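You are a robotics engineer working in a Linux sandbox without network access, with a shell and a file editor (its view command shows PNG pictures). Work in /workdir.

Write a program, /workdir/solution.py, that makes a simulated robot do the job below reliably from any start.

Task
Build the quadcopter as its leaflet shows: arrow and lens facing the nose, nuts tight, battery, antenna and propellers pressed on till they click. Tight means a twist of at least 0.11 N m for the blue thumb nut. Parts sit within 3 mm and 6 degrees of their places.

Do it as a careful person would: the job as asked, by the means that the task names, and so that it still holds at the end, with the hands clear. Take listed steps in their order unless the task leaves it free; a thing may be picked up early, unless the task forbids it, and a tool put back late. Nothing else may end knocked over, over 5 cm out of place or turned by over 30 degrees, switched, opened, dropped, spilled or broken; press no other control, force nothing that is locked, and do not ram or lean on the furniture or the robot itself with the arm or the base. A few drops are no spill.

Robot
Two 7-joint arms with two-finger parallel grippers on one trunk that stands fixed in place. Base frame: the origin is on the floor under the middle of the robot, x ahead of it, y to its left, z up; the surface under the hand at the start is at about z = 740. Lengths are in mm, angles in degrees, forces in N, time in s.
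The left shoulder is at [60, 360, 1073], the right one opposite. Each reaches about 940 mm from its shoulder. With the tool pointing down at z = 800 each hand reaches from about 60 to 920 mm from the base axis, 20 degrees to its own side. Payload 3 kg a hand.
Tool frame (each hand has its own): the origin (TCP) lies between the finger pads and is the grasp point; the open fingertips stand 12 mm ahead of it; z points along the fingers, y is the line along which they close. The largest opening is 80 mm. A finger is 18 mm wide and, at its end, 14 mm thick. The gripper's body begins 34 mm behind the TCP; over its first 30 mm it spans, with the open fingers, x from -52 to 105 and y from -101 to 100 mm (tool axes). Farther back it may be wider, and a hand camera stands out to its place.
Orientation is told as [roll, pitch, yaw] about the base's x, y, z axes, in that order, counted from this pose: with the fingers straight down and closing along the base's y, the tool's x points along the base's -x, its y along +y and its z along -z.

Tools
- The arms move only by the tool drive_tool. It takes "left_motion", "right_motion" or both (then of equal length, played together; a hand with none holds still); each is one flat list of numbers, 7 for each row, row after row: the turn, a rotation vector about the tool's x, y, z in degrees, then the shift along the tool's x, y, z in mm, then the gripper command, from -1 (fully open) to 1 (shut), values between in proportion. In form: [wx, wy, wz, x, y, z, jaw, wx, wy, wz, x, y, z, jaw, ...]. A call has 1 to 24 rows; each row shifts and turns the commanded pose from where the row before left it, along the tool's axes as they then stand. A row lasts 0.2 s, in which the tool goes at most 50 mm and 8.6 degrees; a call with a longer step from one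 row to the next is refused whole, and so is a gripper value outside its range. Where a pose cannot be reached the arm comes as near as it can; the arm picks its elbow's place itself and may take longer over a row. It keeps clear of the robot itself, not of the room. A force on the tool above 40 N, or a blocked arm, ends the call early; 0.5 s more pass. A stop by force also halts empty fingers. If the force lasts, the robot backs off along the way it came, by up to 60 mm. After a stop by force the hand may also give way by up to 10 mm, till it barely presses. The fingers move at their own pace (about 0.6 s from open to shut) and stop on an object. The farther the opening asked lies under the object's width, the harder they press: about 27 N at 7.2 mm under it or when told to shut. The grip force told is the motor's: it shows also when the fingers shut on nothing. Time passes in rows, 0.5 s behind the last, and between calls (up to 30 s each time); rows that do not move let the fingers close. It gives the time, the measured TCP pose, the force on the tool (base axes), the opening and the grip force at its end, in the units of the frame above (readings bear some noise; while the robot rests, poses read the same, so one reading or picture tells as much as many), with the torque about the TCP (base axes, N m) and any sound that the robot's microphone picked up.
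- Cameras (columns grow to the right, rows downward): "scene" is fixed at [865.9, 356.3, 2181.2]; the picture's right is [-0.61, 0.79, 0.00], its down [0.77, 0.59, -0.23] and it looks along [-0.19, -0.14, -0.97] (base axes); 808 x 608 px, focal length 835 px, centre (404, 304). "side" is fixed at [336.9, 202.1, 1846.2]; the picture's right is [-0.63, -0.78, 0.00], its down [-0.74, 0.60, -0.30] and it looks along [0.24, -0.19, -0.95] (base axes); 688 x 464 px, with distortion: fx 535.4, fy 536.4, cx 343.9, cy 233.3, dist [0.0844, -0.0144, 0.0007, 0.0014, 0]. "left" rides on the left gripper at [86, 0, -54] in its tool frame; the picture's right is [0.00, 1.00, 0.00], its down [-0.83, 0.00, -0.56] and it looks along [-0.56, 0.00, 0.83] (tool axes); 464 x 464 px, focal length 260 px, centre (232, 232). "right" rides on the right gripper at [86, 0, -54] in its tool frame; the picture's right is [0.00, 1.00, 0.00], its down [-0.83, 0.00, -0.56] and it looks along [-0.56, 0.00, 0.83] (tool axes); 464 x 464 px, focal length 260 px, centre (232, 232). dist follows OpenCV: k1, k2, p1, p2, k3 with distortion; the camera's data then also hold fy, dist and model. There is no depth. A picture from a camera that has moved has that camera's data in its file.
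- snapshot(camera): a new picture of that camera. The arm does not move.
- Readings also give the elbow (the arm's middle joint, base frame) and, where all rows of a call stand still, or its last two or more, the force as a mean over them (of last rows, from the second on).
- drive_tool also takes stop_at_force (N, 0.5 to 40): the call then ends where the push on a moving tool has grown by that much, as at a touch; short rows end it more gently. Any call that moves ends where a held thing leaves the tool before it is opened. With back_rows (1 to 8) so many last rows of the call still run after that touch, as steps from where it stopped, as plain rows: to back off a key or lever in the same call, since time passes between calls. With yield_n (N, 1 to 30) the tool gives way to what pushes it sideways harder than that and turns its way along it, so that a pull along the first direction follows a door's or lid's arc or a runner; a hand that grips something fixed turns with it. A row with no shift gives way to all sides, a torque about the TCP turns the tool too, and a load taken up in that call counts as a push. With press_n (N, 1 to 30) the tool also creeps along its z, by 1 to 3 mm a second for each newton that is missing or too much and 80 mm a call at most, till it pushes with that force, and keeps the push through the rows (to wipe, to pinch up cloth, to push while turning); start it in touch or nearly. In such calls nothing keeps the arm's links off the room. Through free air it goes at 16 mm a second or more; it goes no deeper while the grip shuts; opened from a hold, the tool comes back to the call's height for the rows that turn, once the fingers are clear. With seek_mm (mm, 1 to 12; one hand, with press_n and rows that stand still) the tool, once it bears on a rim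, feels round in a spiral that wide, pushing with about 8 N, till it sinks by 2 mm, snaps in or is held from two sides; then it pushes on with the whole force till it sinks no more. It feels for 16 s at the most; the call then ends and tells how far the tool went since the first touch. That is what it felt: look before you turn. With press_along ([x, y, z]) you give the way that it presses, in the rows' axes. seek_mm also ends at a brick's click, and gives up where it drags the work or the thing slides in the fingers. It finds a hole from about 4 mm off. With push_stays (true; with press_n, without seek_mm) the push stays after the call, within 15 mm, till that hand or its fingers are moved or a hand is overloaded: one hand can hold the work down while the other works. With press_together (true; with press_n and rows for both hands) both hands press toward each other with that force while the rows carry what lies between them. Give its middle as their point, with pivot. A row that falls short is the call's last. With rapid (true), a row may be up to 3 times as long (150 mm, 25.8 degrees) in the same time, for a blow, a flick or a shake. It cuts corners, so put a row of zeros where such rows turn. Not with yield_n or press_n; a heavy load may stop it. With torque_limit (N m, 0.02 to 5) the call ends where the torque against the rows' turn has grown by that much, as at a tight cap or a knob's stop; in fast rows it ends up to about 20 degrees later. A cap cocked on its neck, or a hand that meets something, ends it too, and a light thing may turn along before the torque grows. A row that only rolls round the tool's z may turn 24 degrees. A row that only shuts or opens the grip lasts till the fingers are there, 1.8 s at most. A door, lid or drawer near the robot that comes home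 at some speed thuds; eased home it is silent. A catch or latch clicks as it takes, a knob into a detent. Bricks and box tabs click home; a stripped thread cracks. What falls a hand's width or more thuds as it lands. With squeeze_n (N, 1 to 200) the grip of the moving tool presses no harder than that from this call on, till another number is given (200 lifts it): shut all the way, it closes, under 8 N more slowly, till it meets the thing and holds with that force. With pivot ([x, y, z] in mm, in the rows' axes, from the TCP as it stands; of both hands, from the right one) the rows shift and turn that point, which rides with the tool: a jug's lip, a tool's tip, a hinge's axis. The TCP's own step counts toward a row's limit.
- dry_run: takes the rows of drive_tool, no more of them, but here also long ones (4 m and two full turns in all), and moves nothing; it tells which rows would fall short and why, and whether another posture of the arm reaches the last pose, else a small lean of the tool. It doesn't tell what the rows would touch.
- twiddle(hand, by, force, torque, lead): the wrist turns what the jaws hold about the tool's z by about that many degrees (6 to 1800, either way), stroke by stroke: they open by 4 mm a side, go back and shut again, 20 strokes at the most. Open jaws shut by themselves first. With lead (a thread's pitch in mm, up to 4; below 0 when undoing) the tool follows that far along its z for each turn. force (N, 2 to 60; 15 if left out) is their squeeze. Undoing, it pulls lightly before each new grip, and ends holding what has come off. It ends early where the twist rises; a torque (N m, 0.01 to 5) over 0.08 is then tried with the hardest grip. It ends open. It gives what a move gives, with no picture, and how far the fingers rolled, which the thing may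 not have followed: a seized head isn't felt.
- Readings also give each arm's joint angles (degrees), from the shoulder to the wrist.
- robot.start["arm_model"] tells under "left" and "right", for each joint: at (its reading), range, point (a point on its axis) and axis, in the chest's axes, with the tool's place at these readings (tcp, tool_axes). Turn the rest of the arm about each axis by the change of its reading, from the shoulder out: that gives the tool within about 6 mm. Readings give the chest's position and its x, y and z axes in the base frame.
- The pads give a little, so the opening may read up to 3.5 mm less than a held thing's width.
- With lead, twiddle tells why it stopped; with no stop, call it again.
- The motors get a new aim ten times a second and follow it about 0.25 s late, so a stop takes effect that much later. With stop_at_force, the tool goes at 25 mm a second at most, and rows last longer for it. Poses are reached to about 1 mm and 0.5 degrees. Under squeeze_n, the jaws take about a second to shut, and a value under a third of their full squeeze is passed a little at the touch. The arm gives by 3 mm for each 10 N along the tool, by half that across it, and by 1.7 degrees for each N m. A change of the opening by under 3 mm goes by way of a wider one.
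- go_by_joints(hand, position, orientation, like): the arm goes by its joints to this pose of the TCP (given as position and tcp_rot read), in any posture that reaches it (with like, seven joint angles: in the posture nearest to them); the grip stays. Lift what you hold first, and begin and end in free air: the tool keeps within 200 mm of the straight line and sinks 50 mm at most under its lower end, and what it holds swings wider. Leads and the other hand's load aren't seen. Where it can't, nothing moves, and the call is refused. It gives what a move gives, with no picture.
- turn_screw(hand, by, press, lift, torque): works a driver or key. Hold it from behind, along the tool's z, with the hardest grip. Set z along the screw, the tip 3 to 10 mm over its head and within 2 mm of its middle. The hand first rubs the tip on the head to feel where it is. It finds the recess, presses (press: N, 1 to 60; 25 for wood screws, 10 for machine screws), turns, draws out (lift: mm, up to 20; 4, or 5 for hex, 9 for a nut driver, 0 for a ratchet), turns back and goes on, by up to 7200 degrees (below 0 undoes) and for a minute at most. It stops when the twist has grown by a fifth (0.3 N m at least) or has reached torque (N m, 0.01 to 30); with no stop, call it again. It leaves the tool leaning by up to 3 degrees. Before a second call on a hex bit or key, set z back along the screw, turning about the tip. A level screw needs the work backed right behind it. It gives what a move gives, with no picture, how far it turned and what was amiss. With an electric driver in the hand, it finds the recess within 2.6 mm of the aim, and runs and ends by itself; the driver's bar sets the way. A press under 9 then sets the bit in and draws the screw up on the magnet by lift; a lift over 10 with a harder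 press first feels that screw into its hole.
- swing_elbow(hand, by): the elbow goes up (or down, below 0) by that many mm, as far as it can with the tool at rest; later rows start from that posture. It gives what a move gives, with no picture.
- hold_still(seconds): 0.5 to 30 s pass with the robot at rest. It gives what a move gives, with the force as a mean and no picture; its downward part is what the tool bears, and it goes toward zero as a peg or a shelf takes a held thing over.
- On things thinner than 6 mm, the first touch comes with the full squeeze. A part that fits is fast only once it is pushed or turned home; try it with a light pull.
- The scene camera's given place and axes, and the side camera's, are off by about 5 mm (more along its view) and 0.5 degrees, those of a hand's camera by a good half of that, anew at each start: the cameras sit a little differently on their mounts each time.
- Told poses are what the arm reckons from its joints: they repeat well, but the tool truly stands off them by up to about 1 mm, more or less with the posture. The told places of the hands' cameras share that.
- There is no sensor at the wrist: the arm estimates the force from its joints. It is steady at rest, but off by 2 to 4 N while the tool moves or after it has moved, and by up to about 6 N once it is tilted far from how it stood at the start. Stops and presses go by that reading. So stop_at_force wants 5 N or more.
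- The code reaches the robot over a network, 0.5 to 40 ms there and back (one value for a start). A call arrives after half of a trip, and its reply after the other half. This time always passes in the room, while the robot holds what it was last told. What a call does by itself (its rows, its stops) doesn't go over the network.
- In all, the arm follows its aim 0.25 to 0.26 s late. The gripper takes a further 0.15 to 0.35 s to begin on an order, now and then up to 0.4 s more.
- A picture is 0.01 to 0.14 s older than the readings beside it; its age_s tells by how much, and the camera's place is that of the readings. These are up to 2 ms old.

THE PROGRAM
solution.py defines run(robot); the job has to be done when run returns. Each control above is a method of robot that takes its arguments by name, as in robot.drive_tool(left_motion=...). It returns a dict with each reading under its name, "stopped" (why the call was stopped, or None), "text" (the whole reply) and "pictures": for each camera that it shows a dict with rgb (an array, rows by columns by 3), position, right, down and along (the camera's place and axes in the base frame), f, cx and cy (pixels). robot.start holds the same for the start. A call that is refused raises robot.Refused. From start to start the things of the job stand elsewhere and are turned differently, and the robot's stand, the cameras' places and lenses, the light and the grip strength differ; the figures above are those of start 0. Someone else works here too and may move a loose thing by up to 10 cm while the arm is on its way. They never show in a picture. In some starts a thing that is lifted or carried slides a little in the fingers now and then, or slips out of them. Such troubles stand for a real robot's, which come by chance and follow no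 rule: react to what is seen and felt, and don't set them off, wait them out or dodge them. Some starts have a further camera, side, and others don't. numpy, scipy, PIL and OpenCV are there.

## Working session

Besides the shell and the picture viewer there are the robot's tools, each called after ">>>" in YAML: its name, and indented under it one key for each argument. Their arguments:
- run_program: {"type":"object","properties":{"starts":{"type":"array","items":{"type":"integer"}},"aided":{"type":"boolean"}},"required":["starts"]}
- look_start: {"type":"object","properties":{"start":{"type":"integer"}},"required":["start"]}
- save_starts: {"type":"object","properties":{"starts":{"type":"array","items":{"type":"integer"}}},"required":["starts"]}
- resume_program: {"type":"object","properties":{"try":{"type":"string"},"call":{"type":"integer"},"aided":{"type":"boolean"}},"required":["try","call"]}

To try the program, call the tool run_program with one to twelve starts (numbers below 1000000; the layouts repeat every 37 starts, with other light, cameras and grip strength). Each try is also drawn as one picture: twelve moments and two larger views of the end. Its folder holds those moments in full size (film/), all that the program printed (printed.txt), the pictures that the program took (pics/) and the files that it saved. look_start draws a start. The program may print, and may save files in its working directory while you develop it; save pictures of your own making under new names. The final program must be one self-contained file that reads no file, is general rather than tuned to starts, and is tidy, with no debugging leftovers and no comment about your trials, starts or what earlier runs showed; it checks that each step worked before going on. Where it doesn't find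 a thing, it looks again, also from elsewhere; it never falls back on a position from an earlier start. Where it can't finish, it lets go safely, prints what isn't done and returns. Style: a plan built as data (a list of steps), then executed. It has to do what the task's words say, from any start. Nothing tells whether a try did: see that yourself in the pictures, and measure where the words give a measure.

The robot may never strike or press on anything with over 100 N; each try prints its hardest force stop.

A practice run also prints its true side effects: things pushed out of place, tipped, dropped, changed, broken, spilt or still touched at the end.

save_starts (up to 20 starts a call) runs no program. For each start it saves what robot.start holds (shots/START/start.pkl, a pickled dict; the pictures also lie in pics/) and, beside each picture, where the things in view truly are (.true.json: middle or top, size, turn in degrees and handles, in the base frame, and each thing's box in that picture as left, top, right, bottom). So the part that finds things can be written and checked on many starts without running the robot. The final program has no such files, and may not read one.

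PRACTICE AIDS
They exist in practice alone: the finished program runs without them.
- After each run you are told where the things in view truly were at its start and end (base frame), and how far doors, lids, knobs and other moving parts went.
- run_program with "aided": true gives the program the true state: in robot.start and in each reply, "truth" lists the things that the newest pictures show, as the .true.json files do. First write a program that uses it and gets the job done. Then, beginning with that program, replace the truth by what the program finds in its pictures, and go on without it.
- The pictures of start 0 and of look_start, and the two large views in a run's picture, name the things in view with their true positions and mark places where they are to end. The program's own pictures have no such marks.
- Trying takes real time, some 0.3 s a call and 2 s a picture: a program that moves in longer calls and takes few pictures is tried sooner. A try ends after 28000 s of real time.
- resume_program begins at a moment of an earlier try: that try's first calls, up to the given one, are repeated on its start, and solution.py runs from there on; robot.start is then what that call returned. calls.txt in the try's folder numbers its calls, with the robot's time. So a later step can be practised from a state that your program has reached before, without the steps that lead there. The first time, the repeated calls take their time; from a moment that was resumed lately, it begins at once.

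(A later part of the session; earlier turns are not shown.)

```bash
cd /workdir; cat src/f_kit.py src/g_bench.py
```

```text
# ---------------------------------------------------------------- the kinds of parts and the plan

class Kind:
    """A kind of part. It looks the same after a turn by `period`; a grip is (x, y, z, yaw, width).

    It is put on with one of its `grips`; the `spare` ones only serve to fetch it from an awkward place."""

    def __init__(self, name, count, solids, period, grips, spare, entry=0.0, holes=((0, 0),), play=(0.35, 0.35, 0.2, 0.3, 0.3, 0.6)):
        self.name, self.count, self.solids, self.period, self.entry = name, count, solids, period, entry
        self.grips, self.spare, self.holes = grips, spare, np.c_[np.array(holes), np.zeros(len(holes))]
        self.shape, self.play = Shape(solids), np.array(play)
        self.pattern = pattern(self.shape)
        top = from_above(self.shape, 1.5)[0]
        self.top = top[np.isfinite(top[..., 2])]
        self.radius = np.linalg.norm(self.top[:, :2], axis=1).max()
        self.twins = [flat(0, 0, 0, yaw) for yaw in range(0, 360, period)]
        self.upright, self.rest, self.toppled = self, np.eye(4), []

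    def may_lie(self, rest, grips, spare):
        """Adds a kind for such a part that has toppled into the pose `rest`; its grips serve to stand it up."""
        kind = Kind(self.name, 0, [(apply(rest, points), colour) for points, colour in self.solids], 360, grips, spare)
        kind.upright, kind.rest = self, rest
        self.toppled.append(kind)

    def fit(self, T, views, slack, *more, **options):
        return fit(self.shape, T, views, (*slack[:5], 0.01 if self.period == ROUND else slack[5]), *more, **options)


def all_round(x, z, width):
    return [(x, 0, z, yaw, width) for yaw in range(0, 180, 30)]


ROUND = 20
ARM_GRIPS = [(-5, 0, 14.3, 0, 14.5)], [(-48, 0, 14.3, 0, 16), (-28, 0, 14.3, 0, 16), *all_round(MOTOR, 26, 28)]
ARM_HOLES, ARM_PLAY = [(22 - ARM, 0), (46 - ARM, 0)], (0.3, 0.25, 0.2, 0.4, 0.3, 1.3)
PROPELLER_GRIPS = [(0, 0, 13.8, 0, 15.8)], [(0, 0, 13.8, s * 15, 17) for s in BOTH]
KINDS = {kind.name: kind for kind in (
    Kind('frame', 1, frame_solids(), 360, [(POCKET, 0, 17.5, 0, 28.5)], all_round(STUD, 30, 5) + all_round(-STUD, 30, 5)),
    Kind('red arm', 2, arm_solids(RED), 360, *ARM_GRIPS, 8, ARM_HOLES, ARM_PLAY),
    Kind('silver arm', 2, arm_solids(SILVER), 360, *ARM_GRIPS, 8, ARM_HOLES, ARM_PLAY),
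    Kind('canopy', 1, canopy_solids(), 180, [(0, 0, 14.5, 0, 44)],
         [(46, 0, 14.5, 0, 26), (-46, 0, 14.5, 0, 26), (0, 0, 28, 90, 65)], 32, [(STUD, 0), (-STUD, 0)]),
    Kind('power board', 1, board_solids(), 180, [(0, 0, 14, 0, 52.8)],
         [(42, 0, 14, 0, 24.8), (-42, 0, 14, 0, 24.8), (0, 12, 21.5, 90, 27.2), (0, -12, 21.5, 90, 27.2)], 40, [(STUD, 0), (-STUD, 0)]),
    Kind('battery', 1, battery_solids(), 180, [(0, 0, 19.5, 0, 30)], [(0, 0, 16, 90, 58)], 5, rect(58, 30)),
    Kind('orange propeller', 2, propeller_solids(ORANGE, 1), 180, *PROPELLER_GRIPS, 9, play=(0.2, 0.2, 0.3, 0.7, 0.7, 15)),
    Kind('green propeller', 2, propeller_solids(MINT, -1), 180, *PROPELLER_GRIPS, 9, play=(0.2, 0.2, 0.3, 0.7, 0.7, 15)),
    Kind('flight controller', 1, controller_solids(), 360, [(0, 0, 14, 0, 34.3)], [(0, 0, 14, 90, 34.3)], 9, rect(24, 24)),
    Kind('antenna', 1, antenna_solids(), ROUND, [(0, 0, 25, 0, 11.8)], [(0, 0, 48, 0, 15.7)], 8.5, play=(0.2, 0.2, 0.3, 1, 1, 0.01)),
    Kind('nut', 2, nut_solids(), ROUND, [(0, 0, 18.5, 0, 18.3)], [(0, 0, 14, 0, 18.3)], 17, play=(0.15, 0.15, 1.5, 0.3, 0.3, 0.01)),
    Kind('camera', 1, camera_solids(), 360, [(0, 0, 23, 0, 21.7)], [(3.7, 0, 24, 90, 29)], 8.5, rect(22, 22), (0.35, 0.35, 0.4, 1, 1, 1.5)))}
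KINDS['antenna'].may_lie(pose((-28, 0, 6.3), (0, 88, 0)), [(22, 0, 14, 0, 15.7)], [(-14, 0, 14, 0, 12.6)])

Step = collections.namedtuple('Step', 'action name kind base seat', defaults=(None,) * 3)
CORNERS = (('front right', 'red', 'orange', -45), ('front left', 'silver', 'green', 45),
           ('rear left', 'red', 'orange', 135), ('rear right', 'silver', 'green', -135))
PLAN = [  # the leaflet's steps: what to do, with which part and of what kind, and its seat on an earlier part
    Step('explore', 'bench'),
    Step('lay_out', 'frame', 'frame'),
    *[Step('lay', f'{corner} arm', f'{motor} arm', 'frame', flat(0, 0, 0, yaw) @ flat(ARM, 0, 0)) for corner, motor, _, yaw in CORNERS],
    Step('lay', 'power board', 'power board', 'frame', flat(0, 0, 12)),
    Step('lay', 'flight controller', 'flight controller', 'power board', flat(0, 0, 8)),
    Step('lay', 'camera', 'camera', 'frame', flat(POCKET, 0, 3.7)),
    Step('lay', 'canopy', 'canopy', 'frame', flat(0, 0, 20)),
    Step('screw', 'front nut', 'nut', 'frame', flat(STUD, 0, 34.9)),
    Step('screw', 'rear nut', 'nut', 'frame', flat(-STUD, 0, 34.9)),
    *[Step('tighten', f'{end} nut') for end in ('rear', 'front') * 2],
    Step('click', 'battery', 'battery', 'canopy', flat(0, 0, 14.9)),
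    Step('click', 'antenna', 'antenna', 'frame', flat(POST, 0, 11.8)),
    *[Step('click', f'{corner} propeller', f'{blade} propeller', f'{corner} arm', flat(MOTOR, 0, 32, 90)) for corner, _, blade, _ in CORNERS],
    Step('inspect', 'quadcopter')]


class Part:
    """A part at pose T, with the tool's poses on it that have failed; once built in, it belongs at `seat` on its `base`."""

    def __init__(self, kind, T):
        self.kind, self.T, self.failed, self.base, self.seat = kind, T, [], None, None

    @property
    def thing(self):
        return self.kind.shape, self.T

    @property
    def misfit(self):
        return offset_of(inv(self.base.T @ self.seat) @ self.T)


def fit_together(parts, views, around=(), reaches=(7, 4, 2.5, 1.5)):
    """Fits the frame, which comes first, and the parts that sit on it with some play; gives each part's edge supports."""
    prior, drawn = levelled(parts[0].T), None
    for reach in reaches:
        if drawn is None or np.abs(offset_of(inv(drawn) @ parts[0].T)).max() > 1.5:
            drawn = parts[0].T
            outlines = [(index, Outline(part.kind.shape, part.T, view, [*(p.thing for p in parts if p is not part), *around], 350))
                        for index, part in enumerate(parts) for view in views]
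            outlines = [(index, outline) for index, outline in outlines if len(outline.points) > 5]
        matches = [outline.match(parts[index].T, reach) for index, outline in outlines]
        for tolerance in (reach, reach / 2, reach / 2):
            blocks = [(-offset_of(inv(prior) @ parts[0].T), {0: np.eye(6)}, (6, 6, 0.7, 0.2, 0.2, 6))]
            for index, part in enumerate(parts[1:], 1):
                own = adjoint(pose(-part.kind.holes.mean(0)))
                carried = own @ adjoint(inv(part.T) @ part.base.T)
                blocks.append((-own @ part.misfit, {index: own, parts.index(part.base): -carried}, part.kind.play))
            for (index, outline), found in zip(outlines, matches):
                miss, slopes = outline.equations(parts[index].T, found, tolerance)
                blocks.append((miss, {index: slopes[:, :6]}, np.ones(len(miss))))
            A = np.vstack([np.hstack([slopes.get(index, np.zeros((len(miss), 6))) for index in range(len(parts))])
                           / np.array(spread)[:, None] for miss, slopes, spread in blocks])
            b = np.concatenate([miss / spread for miss, _, spread in blocks])
            for part, step in zip(parts, np.linalg.solve(A.T @ A, A.T @ b).reshape(-1, 6)):
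                part.T = part.T @ pose(step[:3], step[3:])
    return [np.concatenate([[], *(outline.support(part.T) for index, outline in outlines if parts[index] is part)]) for part in parts]


def whole_drone():
    """The finished drone as one kind, in the frame's axes."""
    placed = {'frame': Part(KINDS['frame'], np.eye(4))}
    for step in PLAN:
        if step.base:
            placed[step.name] = Part(KINDS[step.kind], placed[step.base].T @ step.seat)
    return merged(placed.values(), np.eye(4))


def merged(parts, T):
    """The parts as one kind, in the axes of pose T."""
    solids = [(apply(inv(T) @ part.T, points), colour) for part in parts for points, colour in part.kind.solids]
    return Kind('drone', 1, solids, 360, [], [])


DRONE = whole_drone()


# ---------------------------------------------------------------- what is known of the bench

ON_TABLE = (6, 6, 0.3, 0.3, 0.3, 15)
TABLE_TOP = (230, -660), (1040, 660)


class Room:
    """Tells how deep a hand, and what it holds, would come into a relief."""

    def __init__(self, furniture, parts):
        loose = Relief()
        for part in parts:
            loose.add(apply(part.T, part.kind.top))
        self.near, self.far, self.wide = (Relief(np.maximum(furniture.grown(a).heights, loose.grown(b).heights))
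                                          for a, b in ((5, 2.5), (10, 5), (25, 12)))
        self.far.heights += 3
        self.wide.heights += 12 * (self.wide.heights > 0)

    def depth(self, poses, opening, load=np.zeros((0, 3)), wide=False):
        """For each pose; `load` are points in the tool's axes. With `wide`, a good way round things is asked for."""
        poses = np.array(poses)
        return np.max([(self.wide if wide else relief).depth(points @ poses[:, :3, :3].transpose(0, 2, 1) + poses[:, None, :3, 3]).max(1)
                       for points, relief in ((np.vstack([finger_points(opening), load]), self.near), (BODY_POINTS, self.far))], 0)

    def cramping(self, hand, poses):
        """About how deep the hand's forearm would come into things at these poses."""
        return min(self.far.depth(hand.forearm(np.array(poses))).max(), 80)


class Bench:
    """The furniture, the loose parts, and the parts of the drone under the names of their steps."""

    def __init__(self):
        self.furniture, self.loose, self.built = Relief(), [], {}

    def parts(self, but=None):
        return [part for part in (*self.loose, *self.built.values()) if part is not but]

    def room(self, but=None):
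        return Room(self.furniture, self.parts(but))

    def around(self, part):
        return [other.thing for other in self.parts(part)
                if np.linalg.norm((other.T - part.T)[:2, 3]) < other.kind.radius + part.kind.radius + 30]

    def drone(self):
        """The built parts as one."""
        T = self.built['frame'].T
        return Part(merged(self.built.values(), T), T)

    def move_drone(self, T):
        change = T @ inv(self.built['frame'].T)
        for part in self.built.values():
            part.T = change @ part.T


def best_views(views, point, count=4):
    """The nearest views that show the point, from places well apart."""
    chosen = []
    for view in sorted(views, key=lambda view: np.linalg.norm(view.eye - point)):
        if view.clear(point[None])[0] > 0.5 and (len(views) <= count or all(np.linalg.norm(view.eye - v.eye) > 60 for v in chosen)):
            chosen.append(view)
    return chosen[:count]


def search(kind, mosaic, taken=(), count=1, least=0.36):
    """Up to `count` parts of this kind, upright or toppled, that the mosaic's views show apart from the taken parts."""
    occupied = Relief()
    for part in taken:
        occupied.add(apply(part.T, part.kind.top))

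    def free(kind, T):
        return (occupied.at(apply(T, kind.top)) > 0).mean() < 0.3
    turns = {'camera': range(0, 360, 45), 'flight controller': range(0, 360, 90)}.get(kind.name, (0,))
    kept = []
    for form, spread in itertools.product((kind, *kind.toppled), ((0,), (-9, 0, 9))):
        found = []
        for T, agreement in mosaic.candidates(form.pattern, form.period, count + (20 if kind.name == 'camera' else 6)):
            views = best_views(mosaic.views, T[:3, 3])
            if views and agreement > 0.4 and free(form, T) and len(found) * len(spread) ** 2 < 27:
                reach = max(3, 4 / views[0].pixel_size(T[:3, 3]))
                T, support = max((fit(form.shape, T @ flat(x, y, 0, turn), views, ON_TABLE, (), (reach, reach / 1.5, 2, 1.5), 150)
                                  for x in spread for y in spread for turn in turns), key=lambda result: result[1])
                found.append((support * agreement ** 0.5, levelled(T)))
        note('search', form.name, form is kind, len(spread), [(round(score, 2), T[:2, 3].round()) for score, T in sorted(found, key=lambda r: -r[0])[:count + 1]])
        for score, T in sorted(found, key=lambda result: -result[0]):
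            if score > least and free(form, T):
                occupied.add(apply(T, form.top))
                kept.append(Part(form, T))
                if len(kept) == count:
                    return kept
    return kept
```

```bash
cd /workdir; cat src/h_moves.py
```

```text
# ---------------------------------------------------------------- finding, taking and setting down parts

Grasp = collections.namedtuple('Grasp', 'hand on_part width opening swing cost')


def together(hands, goals):
    """Moves both hands at once."""
    paths = [hand.poses([goal]) for hand, goal in zip(hands, goals)]
    count = max(map(len, paths)) + 2
    paths = [path + path[-1:] * (count - len(path)) for path in paths]
    for first in range(0, count, 24):
        reply = hands[0].robot.drive_tool(**{hand.name + '_motion': hand.rows(path[first:first + 24])
                                             for hand, path in zip(hands, paths)})
        for hand, path in zip(hands, paths):
            hand.read(reply)
            hand.aim = hand.tcp if reply['stopped'] or 'is now the measured' in reply['text'] else path[first:first + 24][-1]
        if reply['stopped']:
            return


@functools.cache
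def holds(kind, any_way):
    """The tool's poses on a part: upright ones, those that serve to stand a toppled one up, or all.

    Each comes with a cost, the width there, the width that the open fingers must clear, and the swing by which
    the part falls in line with fingers that are skew or off its middle as they shut. The cheapest comes first."""
    skews, leans = (0,), [(0, 0)] if kind is kind.upright else [(-25, 0), (42, 0)]
    if any_way:
        leans = list(itertools.product((0, 10, -10, 20, -20, 30, -30, 38, 45), (0, 7, -7)))
        skews = (0,) if kind.period == ROUND else (0, 15, -15, 30, -30, 45, -45)[:7 if 'propeller' in kind.name else 5]
    turns, found = range(0, 360, ROUND if kind.period == ROUND else 180), []
    for grip, turn, skew, (pitch, roll) in itertools.product(kind.grips + any_way * kind.spare, turns, skews, leans):
        x, y, z, yaw, width = grip
        T = backed(tool(x, y, z - 8, yaw + turn + skew, pitch, roll), 8)
        T = raised(T, z - 12.5 - apply(T, finger_points(width + 10))[:, 2].min())
        points = apply(inv(T), kind.top)
        span = max(width, 2 * np.abs(points[(np.abs(points[:, 0]) < 11) & (points[:, 2] < 15), 1]).max(initial=0) * bool(skew))
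        swing = flat(x, y, 0, skew) @ flat(-x, -y, 0)
        cost = (abs(pitch) + 4 * abs(roll) + 2 * abs(skew)) / 8 + 3 * (grip not in kind.grips)
        if span < 71 and (any_way or T[:3, 2] @ kind.rest[:3, 2] < 0):
            found.append((cost, T, width, span, swing))
        if span < 56 and any_way and roll == x == y == 0 and kind.shape.high[2] < 30:
            found += [(cost + 4, shifted(T, by), width, 70, shifted(swing, by)) for by in np.outer(BOTH, T[:3, 1]) * (70 - span) / 2]
    return sorted(found, key=lambda hold: hold[0])


class Handler:
    """Both hands at the bench; one works while the other is parked."""

    def __init__(self, robot):
        self.hands = [Hand(robot, 'left'), Hand(robot, 'right')]
        self.bench = Bench()
        self.site, self.surveys = None, 0

    # ---- moving about

    def travel(self, hand, goal, lowest=100):
        """Takes the hand to the goal on the lowest way that is clear."""
        for other in self.hands:
            if other is not hand:
                self.park(other)
        self.follow(hand, goal, lowest)

    def park(self, hand):
        goal = tool(310, 430 * hand.side, TABLE + 320)
        if np.linalg.norm((goal - hand.tcp)[:3, 3]) > 20:
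            self.follow(hand, goal, 160)

    def follow(self, hand, goal, lowest):
        room = self.bench.room(hand.held)
        load = apply(hand.in_hand, hand.held.kind.shape.points[::6]) if hand.held else np.zeros((0, 3))
        opening = max(hand.width, hand.opening)
        best = None
        for detour, height in itertools.product((0, 120, 240), (40, 70, 100, 130, 170, 220, 280, 340)):
            ends = [backed(T, max(TABLE + max(height, lowest) - T[2, 3], 0) / -T[2, 2]) for T in (hand.aim, goal)]
            inner = [shifted(T, detour * unit(np.array([420 - T[0, 3], 100 * hand.side - T[1, 3], 0]))) if T[0, 3] > 520 else T
                     for T in ends]
            corners = [ends[0], *inner, ends[1], goal]
            poses = hand.poses(corners, 12)
            across = [T for T in poses if min(np.linalg.norm((T - end)[:2, 3]) for end in ends) > 30
                      and T[2, 3] > min(end[2, 3] for end in ends) - 1] or poses[-1:]
            depth = room.depth(poses, opening, load)
            depth = max(depth.max() - max(depth[0], depth[-1]), 0)
            cost = (20 * depth + room.depth(across, opening, load, wide=True).max() + (height + detour) / 30
                    + 2 * max(max(map(hand.stretch, poses)) - 700, 0) + room.cramping(hand, across) / 3)
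            if best is None or cost < best[0]:
                best = cost, depth, corners
        _, depth, corners = best
        corners = [T for T, before in zip(corners, [hand.aim] + corners) if not np.allclose(T, before)] or [goal]
        done = hand.go(*corners, still=2, **({'stop_at_force': 10} if depth > 2 else {}))
        hand.aim = hand.tcp
        if not done and np.linalg.norm((goal - hand.tcp)[:3, 3]) > 8:
            raise Setback(f'the {hand.name} hand was stopped on its way: {hand.reply["stopped"]}')

    # ---- looking

    def look(self, hand):
        view = hand.look()
        if hand.held:
            self.check_load(hand, view)
        return view

    def survey(self):
        """Pairs of views of the whole table from both hands, from other places each time."""
        back, aside = ((0, 0), (30, 70), (15, -70))[self.surveys % 3]
        self.surveys += 1
        for hand in self.hands:
            hand.opening = 80.0
            if hand.tcp[2, 3] < TABLE + 200:
                self.park(hand)
        together(self.hands, [raised(hand.aim, max(TABLE + 345 - hand.aim[2, 3], 0)) for hand in self.hands])
        pairs = []
        for x, pitch, ys in ((420, 20, (420, -140)), (420, 20, (140, -420)), (625, 10, (140, -420)), (625, 10, (420, -140))):
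            views = []
            for half in (-25, 25):
                together(self.hands, [tool(x - back, y + aside + half, TABLE + 420, 0, pitch) @ inv(pose(hand.camera.nominal[:3, 3]))
                                      for hand, y in zip(self.hands, ys)])
                views.append([hand.look() for hand in self.hands])
            pairs += zip(*views)
        return pairs

    def calibrate(self, hand, part):
        """Finds the error of the hand camera's mount from views of a large part with the wrist turned three ways."""
        room, views = self.bench.room(), []
        inwards = unit((hand.shoulder - part.T[:3, 3]) * (1, 1, 0))
        for turn, height in ((75, 95), (0, 150), (-75, 95)):
            places = [shifted(tool(*part.T[:2, 3], TABLE + height, hand.bearing(part.T[:3, 3]) + turn * hand.side),
                              back * (inwards + (0, 0, 0.3))) for back in range(0, 300, 20)]
            self.travel(hand, next(T for T in places if hand.reaches(T) and room.depth([T], 80, wide=True)[0] == 0))
            views.append(hand.look())
        self.find_near(part, views, least=0.18)
        return calibrate(part.kind.shape, part.T, views)

    def explore(self, step):
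        """Finds the furniture and all parts, and calibrates the cameras."""
        pairs = self.survey()
        views = [view for pair in pairs for view in pair]
        for hand in self.hands:
            balance([view for view in views if view.camera is hand.camera])
        found = search(KINDS['frame'], Mosaic(views, *TABLE_TOP), least=0.18)
        if not found:
            raise Setback('the frame is not to be seen')
        frame = found[0]
        self.bench.loose = [frame]
        self.bench.furniture = furniture(pairs, Relief().add(apply(frame.T, frame.kind.top)))
        for hand in self.hands[::-1]:
            frame.T, support = self.calibrate(hand, frame)
            if support < 0.4:
                hand.camera.error = np.eye(4)
                raise Setback(f'the {hand.name} camera could not be calibrated')
        self.bench.loose = []
        self.take_stock(pairs)

    def take_stock(self, pairs):
        """Finds the loose parts and the furniture in a survey's views."""
        bench = self.bench
        mosaic = Mosaic([view for pair in pairs for view in pair], *TABLE_TOP)
        bench.loose = []
        for kind in KINDS.values():
            wanted = kind.count - sum(part.kind is kind for part in bench.built.values())
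            if wanted:
                bench.loose += search(kind, mosaic, bench.parts(), wanted)
        tops = Relief()
        for part in bench.parts():
            tops.add(apply(part.T, part.kind.top))
        bench.furniture = furniture(pairs, tops)

    def find_near(self, part, views, taken=(), **options):
        """Searches the views for a part round its last known place, apart from the taken parts; tells whether it was found."""
        found = search(part.kind.upright, Mosaic(views, part.T[:2, 3] - 125, part.T[:2, 3] + 125), taken, **options)
        if found:
            part.kind, part.T = found[0].kind, found[0].T
        return bool(found)

    def sight(self, part, views):
        """Refines a loose part's pose from close views; tells whether it lies where it was thought to."""
        T, support = part.kind.fit(part.T, views, (6, 6, 0.45, 0.15, 0.15, 10), self.bench.around(part), prior=levelled(part.T))
        last = Outline(part.kind.shape, T, views[-1], self.bench.around(part)).support(T)
        note('sight', part.kind.name, offset_of(inv(part.T) @ T), support, last.mean())
        if len(last) < 10 or min(support, last.mean()) < 0.45:
            return False
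        part.T = T
        return True

    def seek(self, hand, part, taken=()):
        """Looks for a part that is not where it was, from above and then from other sides; tells whether it was found."""
        views = []
        for height, turn in ((190, 0), (230, 60), (230, -60)):
            self.travel(hand, self.lookout(hand, part.T[:3, 3], height, turn))
            views.append(self.look(hand))
            if self.find_near(part, views, taken):
                return True
        return False

    def seek_loose(self, hand, part):
        """Finds a loose part again, or else strikes it off, so that the whole table is searched."""
        taken = [other for other in self.bench.parts(part) if other.kind.name == part.kind.name or other not in self.bench.loose]
        if not self.seek(hand, part, taken):
            self.bench.loose.remove(part)

    def loose_part(self, kind, near):
        """The loose part of this kind that lies nearest to a pose."""
        if not any(part.kind.upright is kind for part in self.bench.loose):
            self.take_stock(self.survey())
        parts = [part for part in self.bench.loose if part.kind.upright is kind]
        if not parts:
            raise Setback(f'no {kind.name} is to be seen')
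        return min(parts, key=lambda part: np.linalg.norm((part.T - near)[:2, 3]) + 100 * len(part.failed))

    def lookout(self, hand, point, height, turn):
        """A clear pose within reach from which the hand's camera sees the surroundings of the point."""
        room = self.bench.room(hand.held)
        yaw = hand.bearing(point) + turn
        inwards = unit((hand.shoulder - point) * (1, 1, 0))
        above = flat(*point[:2], TABLE + height, yaw) @ pose((30, 0, 0)) @ DOWN
        places = [shifted(above, back * (inwards + (0, 0, 0.6))) for back in range(0, 300, 20)]
        return next((T for T in places if hand.reaches(T) and room.depth([T], 80, wide=True)[0] == 0), places[-1])

    # ---- choosing a grasp

    def grasps(self, part, T, goals=None, room=None):
        """The ways to take the part from pose T, best first: proper ones that reach a goal too, or without goals, any."""
        room, found, bound = room or self.bench.room(part), [], np.inf
        for (effort, on_part, width, span, swing), hand in itertools.product(holds(part.kind, not goals), self.hands):
            if effort > bound:
                break
            G = T @ on_part
            if not (hand.reaches(G) and hand.reaches(backed(G, 100))) or goals and not any(hand.reaches(goal @ on_part) for goal in goals):
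                continue
            least = (effort + 3 * sum(np.abs(offset_of(inv(other) @ on_part)).max() < 12 for other in part.failed)
                     + np.interp(abs(hand.spin(G)), (0, 150, 170), (0, 1, 4)) + np.interp(hand.stretch(G), (600, 690, 710), (0, 2, 9))
                     + max(-hand.side * G[1, 3], 0) / 50)
            if least < bound:
                way = [backed(G, by) for by in (0, 30, 60, 100)]
                least += room.cramping(hand, way) / 3 + 12 * (not np.allclose(swing, np.eye(4)) and room.near.at(apply(T @ swing, part.kind.top)).any())
                for spare in (14, 8):
                    opening = min(span + spare, 80)
                    cost = (least + (14 - spare) / 3 + 10 * room.depth(way, opening).max()
                            + min(room.depth(way, opening, wide=True).max(), 40) / 10)
                    found.append(Grasp(hand, on_part, width, opening, swing, cost))
                    bound = min(bound, cost + 4)
        return sorted(found, key=lambda grasp: grasp.cost)

    # ---- taking and setting down

    def take(self, part, grasp):
        hand, on_part = grasp.hand, grasp.on_part
        hand.opening, planned, views = grasp.opening, part.T, []
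        part.failed.append(on_part)
        for distance in (100, 40):
            if views:
                hand.go(backed(part.T @ on_part, distance), step=20)
            else:
                self.travel(hand, backed(part.T @ on_part, distance))
            views.append(hand.look())
            if not self.sight(part, views):
                self.seek_loose(hand, part)
                raise Setback(f'the {part.kind.name} is not where it was')
            if np.abs(offset_of(inv(planned) @ part.T)).max() > 7:
                raise Setback(f'the {part.kind.name} has moved')
        G = part.T @ on_part
        hand.go(backed(G, 8), step=8, still=0, stop_at_force=7) and hand.go(G, step=2.5, stop_at_force=7)
        note('down', offset_of(inv(part.T @ on_part) @ hand.tcp), hand.force, hand.reply['stopped'])
        if apply(inv(G), hand.tcp[:3, 3])[2] < -2.5:
            hand.go(backed(G, 60), step=15)
            raise Setback(f'a finger came down on something beside the {part.kind.name}')
        hand.set_jaws(0)
        note('shut', hand.width, grasp.width, hand.force)
        skew = yaw_of(grasp.swing)
        if not grasp.width - 4.5 < hand.width < (grasp.opening - 5 if skew else grasp.width + 3):
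            hand.set_jaws(grasp.opening)
            hand.go(backed(G, 60), step=15)
            raise Setback(f'the fingers missed the {part.kind.name}')
        view, options = hand.look(), []
        middle = apply(on_part, (0, 0, 8))
        for share, slid in itertools.product(np.linspace(0, 1, 6), (0, 5, -5)) if skew else ((0, 0),):
            T = part.T @ pose(middle, (0, 0, -share * skew)) @ pose(-middle) @ grasp.swing
            T = shifted(T, hand.tcp[:3, 1] * (hand.tcp[:3, 1] @ (hand.tcp - G)[:3, 3]) + slid * unit(hand.tcp[:3, 0] * (1, 1, 0)))
            slack = 0.5 + abs(skew) / 15, 0.5 + abs(skew) / 15, 0.4, 0.7 if on_part[2, 1] ** 2 < 1e-3 else 5, 0.2, 3
            options += [(T, 0.35), part.kind.fit(T, [view], slack, self.bench.around(part))]
        T, support = max(options, key=lambda option: option[1])
        note('held', offset_of(inv(part.T) @ T), support, offset_of(inv(T) @ hand.tcp @ DOWN))
        part.T = T
        hand.held, hand.in_hand, hand.grip_width = part, inv(hand.tcp) @ part.T, hand.width
        hand.grip_outline = Outline(part.kind.shape, part.T, view, self.bench.around(part)).learn(part.T)
        part.failed.pop()
        hand.go(raised(hand.aim, 12), step=6, still=0)

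    def check_load(self, hand, view):
        """Follows the held part's pose in the fingers by the edges that it showed when taken, and hides it in the view."""
        part = hand.held
        if hand.width < hand.grip_width - 4:
            raise Setback(f'the {part.kind.name} slipped out')
        expected, outline = hand.tcp @ hand.in_hand, hand.grip_outline.in_view(view)
        if len(outline.points) > 15:
            options = []
            for x, z, pitch in ((0, 0, 0), (0, 3, 0), (0, 7, 0), (3, 0, 0), (-3, 0, 0), (0, 0, 5), (0, 0, -5), (0, 2, 12), (0, 2, -12)):
                T = hand.tcp @ pose((x, 0, z), (0, pitch, 0)) @ hand.in_hand
                for reach in (2, 1.5) if not options else (7, 4, 2.5, 1.5):
                    T = align([outline], T, expected, (2, 0.5, 3, 1, 4, 0.01 if part.kind.period == ROUND else 2), reach)
                options.append((outline.support(T).mean() - 0.04 * bool(options), T))
            support, T = max(options, key=lambda option: option[0])
            shift = np.linalg.norm(outline.project(T)[0] - outline.project(expected)[0], axis=1).mean()
            note('load', offset_of(inv(expected) @ T), support, shift, len(outline.points))
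            if support > 0.4 and shift > 0.45:
                note('SLID', offset_of(inv(hand.tcp) @ T @ inv(hand.in_hand)))
                hand.in_hand = inv(hand.tcp) @ T
        part.T = hand.tcp @ hand.in_hand
        view.hidden.append(part.thing)

    def let_go(self, hand, rise=45):
        part, hand.held = hand.held, None
        part.T = hand.tcp @ hand.in_hand
        hand.set_jaws(hand.grip_width + 9)
        hand.go(backed(hand.aim, 15), step=5, still=0)
        hand.go(backed(hand.aim, rise - 15), step=15)
        return part

    def set_down(self, hand, T):
        """Lays the held part on the table at pose T."""
        self.travel(hand, raised(T @ inv(hand.in_hand), 22), 40)
        self.look(hand)
        G = T @ inv(hand.in_hand)
        hand.go(raised(G, 6), step=8, still=0, stop_at_force=7) and hand.go(raised(G, -1.3), step=1.2, stop_at_force=6)
        part = self.let_go(hand, 70)
        part.T = levelled(part.T)
        if not self.sight(part, [hand.look()]):
            self.seek_loose(hand, part)
            raise Setback(f'the {part.kind.name} did not stay where it was laid')

    def free_place(self, hand, goals=None):
        """A pose on the table for the held part, clear of all else and of the drone's site, at which it is easy to take again."""
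        part, on_part, room = hand.held, inv(hand.in_hand), self.bench.room(hand.held)
        space = Relief(room.near.heights).add(apply(self.site, DRONE.top)).distances()
        options = np.array(list(itertools.product(range(280, 720, 20), range(-440, 441, 20), range(0, 360, 30))), float)
        points = part.kind.top[::len(part.kind.top) // 40]
        clearance = np.zeros(len(options))
        for yaw in range(0, 360, 30):
            rows = options[:, 2] == yaw
            clearance[rows] = space.at(options[rows, None, :2] + turned(points[:, :2], yaw)).min(1)
        to_site = np.linalg.norm(options[:, :2] - self.site[:2, 3], axis=1)
        costs = (np.maximum(60 - clearance, 0) / 5 + np.linalg.norm(options[:, :2] - part.T[:2, 3], axis=1) / 200 + to_site / 150
                 + np.abs(wrap(options[:, 2] - yaw_of(part.T))) / 180
                 + 1e3 * ((clearance < 8) | (to_site < 160 * (part.kind.name == 'antenna'))))
        best, tried = None, 0
        for index in np.argsort(costs):
            if best and (costs[index] > best[0] or tried > 400) or costs[index] > 1e3:
                break
            T = flat(*options[index, :2], TABLE, options[index, 2])
            G = T @ on_part
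            if hand.reaches(G) and hand.reaches(backed(G, 70)):
                again, tried = self.grasps(part, T, goals or [T], room), tried + 1
                cost = (costs[index] + 10 * room.depth([G, backed(G, 40)], hand.grip_width + 9).max()
                        + (room.cramping(hand, [G]) + (again[0].cost if again else 99)) / 3)
                if best is None or cost < best[0]:
                    best = cost, T
        note('place', part.kind.name, best and (best[0], offset_of(best[1]), offset_of(best[1] @ on_part @ DOWN)), tried)
        return best[1] if best else levelled(part.T)

    def shift(self, part, goals=None):
        """Moves a part, taken in whatever way is possible, to a free place."""
        options = self.grasps(part, part.T)
        if not options:
            raise Setback(f'the {part.kind.name} is out of reach')
        grasp = options[0]
        note('shift', part.kind.name, grasp.hand.name, offset_of(grasp.on_part @ DOWN), yaw_of(grasp.swing), grasp.cost)
        self.take(part, grasp)
        self.set_down(grasp.hand, self.free_place(grasp.hand, goals))

    def stand_up(self, hand):
        """Sets the toppled part that the hand holds on its foot."""
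        part, rest = hand.held, hand.held.kind.rest
        part.kind, part.T, part.failed, hand.in_hand = part.kind.upright, part.T @ rest, [], hand.in_hand @ rest
        hand.grip_outline.refer_to(rest)
        self.set_down(hand, self.free_place(hand))

    def free_hands(self):
        """After a setback, lays down what a hand still holds, or looks for what has slipped out of it."""
        for hand in self.hands:
            part = hand.held
            if part:
                hand.set_jaws(0)
                part.T = levelled(hand.tcp @ hand.in_hand)
                if hand.width > hand.grip_width - 4:
                    self.set_down(hand, self.free_place(hand))
                else:
                    hand.held, hand.opening = None, 50
                    self.seek_loose(hand, part)
```

```bash
cd /workdir; cat src/i_job.py
```

```text
# ---------------------------------------------------------------- the job

PITCH, RUN_DOWN = 0.8, 2070


def snapped(hand):
    return any(word in sound for sound in hand.heard for word in ('snap', 'click'))


def sits(part, support, least=0.4):
    """Whether a part of the drone is seen at its seat."""
    return len(support) > 10 and support.mean() > least and np.linalg.norm(part.misfit[:3]) < 2.5


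class Job(Handler):
    def choose_site(self, frame):
        """A pose for the frame, in easy reach of both hands, with as few parts as can be in the drone's way."""
        places = grid(np.arange(340.0, 620, 10), np.arange(-180.0, 181, 10)).reshape(-1, 3)[:, :2]
        outline, feet = DRONE.top[::60, :2], DRONE.top[np.abs(DRONE.top[:, :2]).max(1) < 95][::40, :2]
        fixed = self.bench.furniture.distances()
        tall = Relief(self.bench.furniture.heights > 35).distances().at(places)
        loose = [(part, Relief().add(apply(part.T, part.kind.top)).distances()) for part in self.bench.loose if part is not frame]
        options = []
        for yaw in range(0, 180, 10):
            cost = (np.linalg.norm((places - (440, 0)) * (1, 1.3), axis=1) / 120 + np.maximum(230 - tall, 0) / 5
                    + np.maximum(32 - fixed.at(places[:, None] + turned(feet, yaw)).min(1), 0))
            for part, distance in loose:
                gap = distance.at(places[:, None] + turned(outline, yaw)).min(1)
                if part.kind.name == 'antenna':
                    gap = np.minimum(gap, distance.at(places) - 115)
                cost += (gap < 30) * (2 if part.kind.name == 'antenna' else 1) + np.maximum(55 - gap, 0) / 100
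            options += [(cost.min(), flat(*places[cost.argmin()], TABLE, yaw + turn)) for turn in (0, 180)]
        best = min(cost for cost, _ in options)
        return [T for cost, T in sorted(options, key=lambda option: option[0]) if cost < best + 0.4]

    def make_room(self, part, T):
        """Moves loose parts out of the way of a part that is to go to pose T."""
        needed = Relief().add(apply(T, part.kind.top)).grown(26)
        for other in list(self.bench.loose):
            close = other.kind.name == 'antenna' and np.linalg.norm((other.T - self.site)[:2, 3]) < 140
            if other is not part and (close or needed.at(apply(other.T, other.kind.top)).any()):
                self.shift(other)

    def fetch(self, part, goals=None):
        """Takes the part properly, so that it can be put at one of the goals; gives the hand and that goal's index."""
        room = self.bench.room(part)
        for _ in range(3):
            best = None
            for grasp in self.grasps(part, part.T, goals or [part.T], room)[:12]:
                for index, goal in enumerate(goals or [part.T]):
                    G = goal @ grasp.on_part
                    if grasp.hand.reaches(G):
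                        cost = grasp.cost + 10 * room.depth([G], grasp.width + 9)[0] + np.interp(abs(grasp.hand.spin(G)), (0, 150, 170), (0, 1.5, 5))
                        cost += min(room.depth([G], grasp.width + 9, wide=True)[0], 40) / 20
                        if best is None or cost < best[0]:
                            best = cost, grasp, index
            note('fetch', part.kind.name, part.T[:2, 3], best and (best[0], best[1].cost, best[1].hand.name))
            if best and best[0] < 22:
                self.take(part, best[1])
                return best[1].hand, best[2]
            self.shift(part, goals)
        raise Setback(f'no good grasp for the {part.kind.name}')

    def lay_out(self, step):
        """Moves the frame to where both hands can work all round it."""
        frame = self.loose_part(KINDS[step.kind], np.eye(4))
        sites = self.choose_site(frame)
        ways = [(grasp.cost + np.abs(yaw_of(inv(frame.T) @ T)) / 180 + rank / 10, grasp, T)
                for grasp in self.grasps(frame, frame.T)[:30] for rank, T in enumerate(sites)
                if grasp.hand.reaches(T @ inv(grasp.swing) @ grasp.on_part)]
        if not ways:
            raise Setback('the frame is out of reach')
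        _, grasp, self.site = min(ways, key=lambda way: way[0])
        note('site', offset_of(self.site), grasp.hand.name, offset_of(grasp.on_part @ DOWN), grasp.cost)
        self.make_room(frame, self.site)
        self.take(frame, grasp)
        self.set_down(grasp.hand, self.site)
        self.site = frame.T
        self.bench.loose.remove(frame)
        self.bench.built[step.name] = frame

    # ---- watching the drone

    def sight_drone(self, views):
        """Refines the poses of the drone's parts from the views; gives the supports of their edges, or None if it has moved."""
        parts = list(self.bench.built.values())
        before = [part.T for part in parts]
        supports = fit_together(parts, views)
        note('drone', offset_of(inv(before[0]) @ parts[0].T), np.concatenate(supports).mean(), np.array([s.mean() if len(s) else -1 for s in supports]))
        if np.concatenate([[0], *supports]).mean() > 0.45:
            self.site = parts[0].T
            return dict(zip(self.bench.built, supports))
        for part, T in zip(parts, before):
            part.T = T
        return None

    def view_drone(self, hand, base, place):
        """Looks at the drone with the tool at a place on one of its parts, and follows it where it has moved."""
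        for _ in range(3):
            if np.abs(offset_of(inv(base.T @ place) @ hand.tcp)).max() > 3:
                self.travel(hand, base.T @ place, 40)
            view = self.look(hand)
            supports = self.sight_drone([view])
            if supports:
                return view, supports
            drone = self.bench.drone()
            if self.seek(hand, drone):
                self.bench.move_drone(drone.T)
        raise Setback('the drone is not to be found')

    # ---- putting parts on

    def line_up(self, hand, goal):
        """Brings the held part to the goal from above, making up for the arm's own small miss."""
        aim = wanted = goal @ inv(hand.in_hand)
        for attempt in range(5):
            hand.go(raised(aim, 5), aim, step=3)
            miss = apply(inv(goal) @ hand.tcp @ hand.in_hand, hand.held.kind.holes) - hand.held.kind.holes
            note('line', offset_of(inv(goal) @ hand.tcp @ hand.in_hand))
            if np.linalg.norm(miss[:, :2], axis=1).max() < 0.3 + 0.05 * attempt:
                break
            aim = aim @ pose(*np.split(offset_of(inv(hand.tcp) @ wanted) * (1 if attempt == 0 else 0.7), 2))

    def lower(self, hand, goal):
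        """Lowers the held part to a little beyond the goal, or till it bears."""
        start, total = hand.aim, (hand.tcp @ hand.in_hand - goal)[2, 3] + 2
        depths = np.r_[np.arange(1, min(7, total)), np.arange(7, total - 8, 3), np.arange(max(total - 8, 7), total), total]
        hand.drive([raised(start, -depth) for depth in (*depths, total)], stop_at_force=9)
        note('lower', offset_of(inv(goal) @ hand.tcp @ hand.in_hand), hand.force, bool(hand.reply['stopped']), hand.heard)

    def insert(self, step, short):
        """Fetches the step's part and lowers it till it is at most `short` over its seat; gives the hand."""
        kind, base = KINDS[step.kind], self.bench.built[step.base]
        part = self.loose_part(kind, base.T @ step.seat)
        if part.kind is not kind:
            self.stand_up(self.fetch(part)[0])
        self.make_room(part, base.T @ step.seat)
        hand, index = self.fetch(part, [base.T @ step.seat @ twin for twin in kind.twins])
        seat = step.seat @ kind.twins[index]
        for aside in ((0, 0), (0, 0), (0.8, 0), (-0.8, 0), (0, 0.8), (0, -0.8)):
            first, _ = self.view_drone(hand, base, raised(seat, kind.entry + 38) @ inv(hand.in_hand))
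            hand.go(raised(base.T @ seat, kind.entry + 5) @ inv(hand.in_hand), step=8)
            if not self.sight_drone([first, self.look(hand)]):
                continue
            goal, hand.heard = base.T @ seat, []
            self.line_up(hand, goal @ pose((*aside, kind.entry + 2.5)))
            for _ in range(3):
                self.lower(hand, goal)
                if not short < (hand.tcp @ hand.in_hand - goal)[2, 3] < kind.entry - 1:
                    break
            self.look(hand)
            if (part.T - goal)[2, 3] < short:
                return hand
            hand.go(raised(hand.aim, (goal - part.T)[2, 3] + kind.entry + 8), step=5)
        part.failed.append(inv(hand.in_hand))
        raise Setback(f'the {step.name} does not go on')

    def leave(self, hand, step):
        """Lets go of the part at its seat, and checks that it sits there."""
        part, base = self.let_go(hand), self.bench.built[step.base]
        part.T, part.base, part.seat = base.T @ step.seat, base, step.seat
        self.bench.loose.remove(part)
        self.bench.built[step.name] = part
        for turn in (0, -60 * np.sign(hand.spin(hand.aim))):
            support = self.view_drone(hand, base, inv(base.T) @ hand.aim @ flat(0, 0, 0, -turn))[1][step.name]
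            note('RESULT', step.name, part.misfit, support.mean(), len(support))
            if sits(part, support):
                return
        self.bench.loose.append(self.bench.built.pop(step.name))
        raise Setback(f'the {step.name} does not sit right')

    def lay(self, step):
        self.leave(self.insert(step, 2), step)

    def click(self, step):
        hand = self.insert(step, 3.5)
        for _ in range(5):
            if not snapped(hand):
                hand.go(raised(hand.aim, -1.2), step=1)
                note('press', offset_of(inv(self.bench.built[step.base].T @ step.seat) @ hand.tcp @ hand.in_hand), hand.force, hand.heard)
        if not snapped(hand):
            hand.go(raised(hand.aim, hand.held.kind.entry + 12), step=4)
            raise Setback(f'the {step.name} does not click')
        self.leave(hand, step)

    def screw(self, step):
        """Runs a nut down to just over its seat; drawn tight alone, it would tip the canopy."""
        hand = self.insert(step, 6)
        left = RUN_DOWN
        while True:
            stroke = min(left, hand.spin(hand.aim) + 140)
            hand.roll(stroke)
            left -= stroke
            if left < 1:
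                break
            hand.set_jaws(27)
            hand.roll(hand.spin(hand.aim) - 140)
            hand.go(hand.aim @ pose((0, 0, stroke * PITCH / 360)), still=0)
            hand.set_jaws(0)
        self.leave(hand, step)

    def wring(self, hand, nut):
        """Gives a nut one stroke with the hardest grip; tells how far it went before the fingers slipped on it.

        The fingers bear down on it, which keeps the drone from turning along; they slide down the nut once they slip."""
        hand.opening, yaw = 27, hand.bearing(nut.T[:3, 3]) - 45 * hand.side + 130
        self.view_drone(hand, nut, inv(nut.T) @ tool(*nut.T[:2, 3], nut.T[2, 3] + 55, yaw))
        grip = tool(*nut.T[:2, 3], nut.T[2, 3] + 20.3, yaw)
        hand.go(raised(grip, 8), step=12, still=0)
        hand.go(grip, step=3)
        hand.go(shifted(grip, (grip - hand.tcp)[:3, 3]))
        hand.set_jaws(0)
        hand.go(raised(hand.aim, -2.5))
        gripped, height, angle = hand.width > 15, hand.tcp[2, 3], 0
        note('loaded', nut.misfit, offset_of(inv(nut.T) @ hand.tcp @ DOWN), hand.force, hand.width, hand.reply[hand.name + '_gripper_force'])
        while gripped and angle < 240:
            hand.roll(60, step=10)
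            note('turned', angle, height - hand.tcp[2, 3] - (angle + 60) * PITCH / 360, hand.force, hand.heard)
            if height - hand.tcp[2, 3] > (angle + 60) * PITCH / 360 + 0.5:
                break
            angle += 60
        hand.set_jaws(27)
        hand.go(raised(hand.aim, 37), step=12)
        if not gripped:
            raise Setback('the fingers missed the nut')
        return angle

    def tighten(self, step):
        """Turns a nut on till the hardest grip slips on it at once, which takes about 0.15 N m."""
        nut = self.bench.built[step.name]
        hand = min(self.hands, key=lambda hand: np.linalg.norm((hand.tcp - nut.T)[:2, 3]))
        if not any(self.wring(hand, nut) == 0 and nut.misfit[2] < 0.8 for _ in range(6)):
            raise Setback(f'the {step.name} does not come tight')

    def inspect(self, step):
        """Looks at the whole drone from two sides."""
        frame, hand = self.bench.built['frame'], min(self.hands, key=lambda hand: np.linalg.norm((hand.tcp - self.site)[:2, 3]))
        views = [self.view_drone(hand, frame, inv(frame.T) @ self.lookout(hand, frame.T[:3, 3], 150, turn))[0] for turn in (0, 90 * hand.side)]
        supports = self.sight_drone(views) or {}
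        amiss = [name for name, part in self.bench.built.items()
                 if part.base and len(supports.get(name, ())) > 30 and not sits(part, supports[name], 0.2)]
        if amiss:
            raise Setback('not at its place: ' + ', '.join(amiss))

    # ---- running the plan

    def attempt(self, action, *arguments):
        """Runs an action with free hands, again after each setback; tells whether it worked."""
        for _ in range(7):
            try:
                self.free_hands()
                action(*arguments)
                return True
            except (Setback, self.hands[0].robot.Refused) as setback:
                print('Setback:', setback)
                note('SETBACK', setback)
        return False

    def withdraw(self):
        for hand in self.hands:
            self.park(hand)

    def execute(self, plan):
        """Runs the steps in their order; gives those that are not done."""
        left = list(plan)
        while left and self.attempt(getattr(self, left[0].action), left[0]):
            left.pop(0)
        self.attempt(self.withdraw)
        return left


def run(robot):
    left = Job(robot).execute(PLAN)
    print('Not done: ' + ', '.join(f'{step.action} {step.name}' for step in left) if left else 'The quadcopter is built.')
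```

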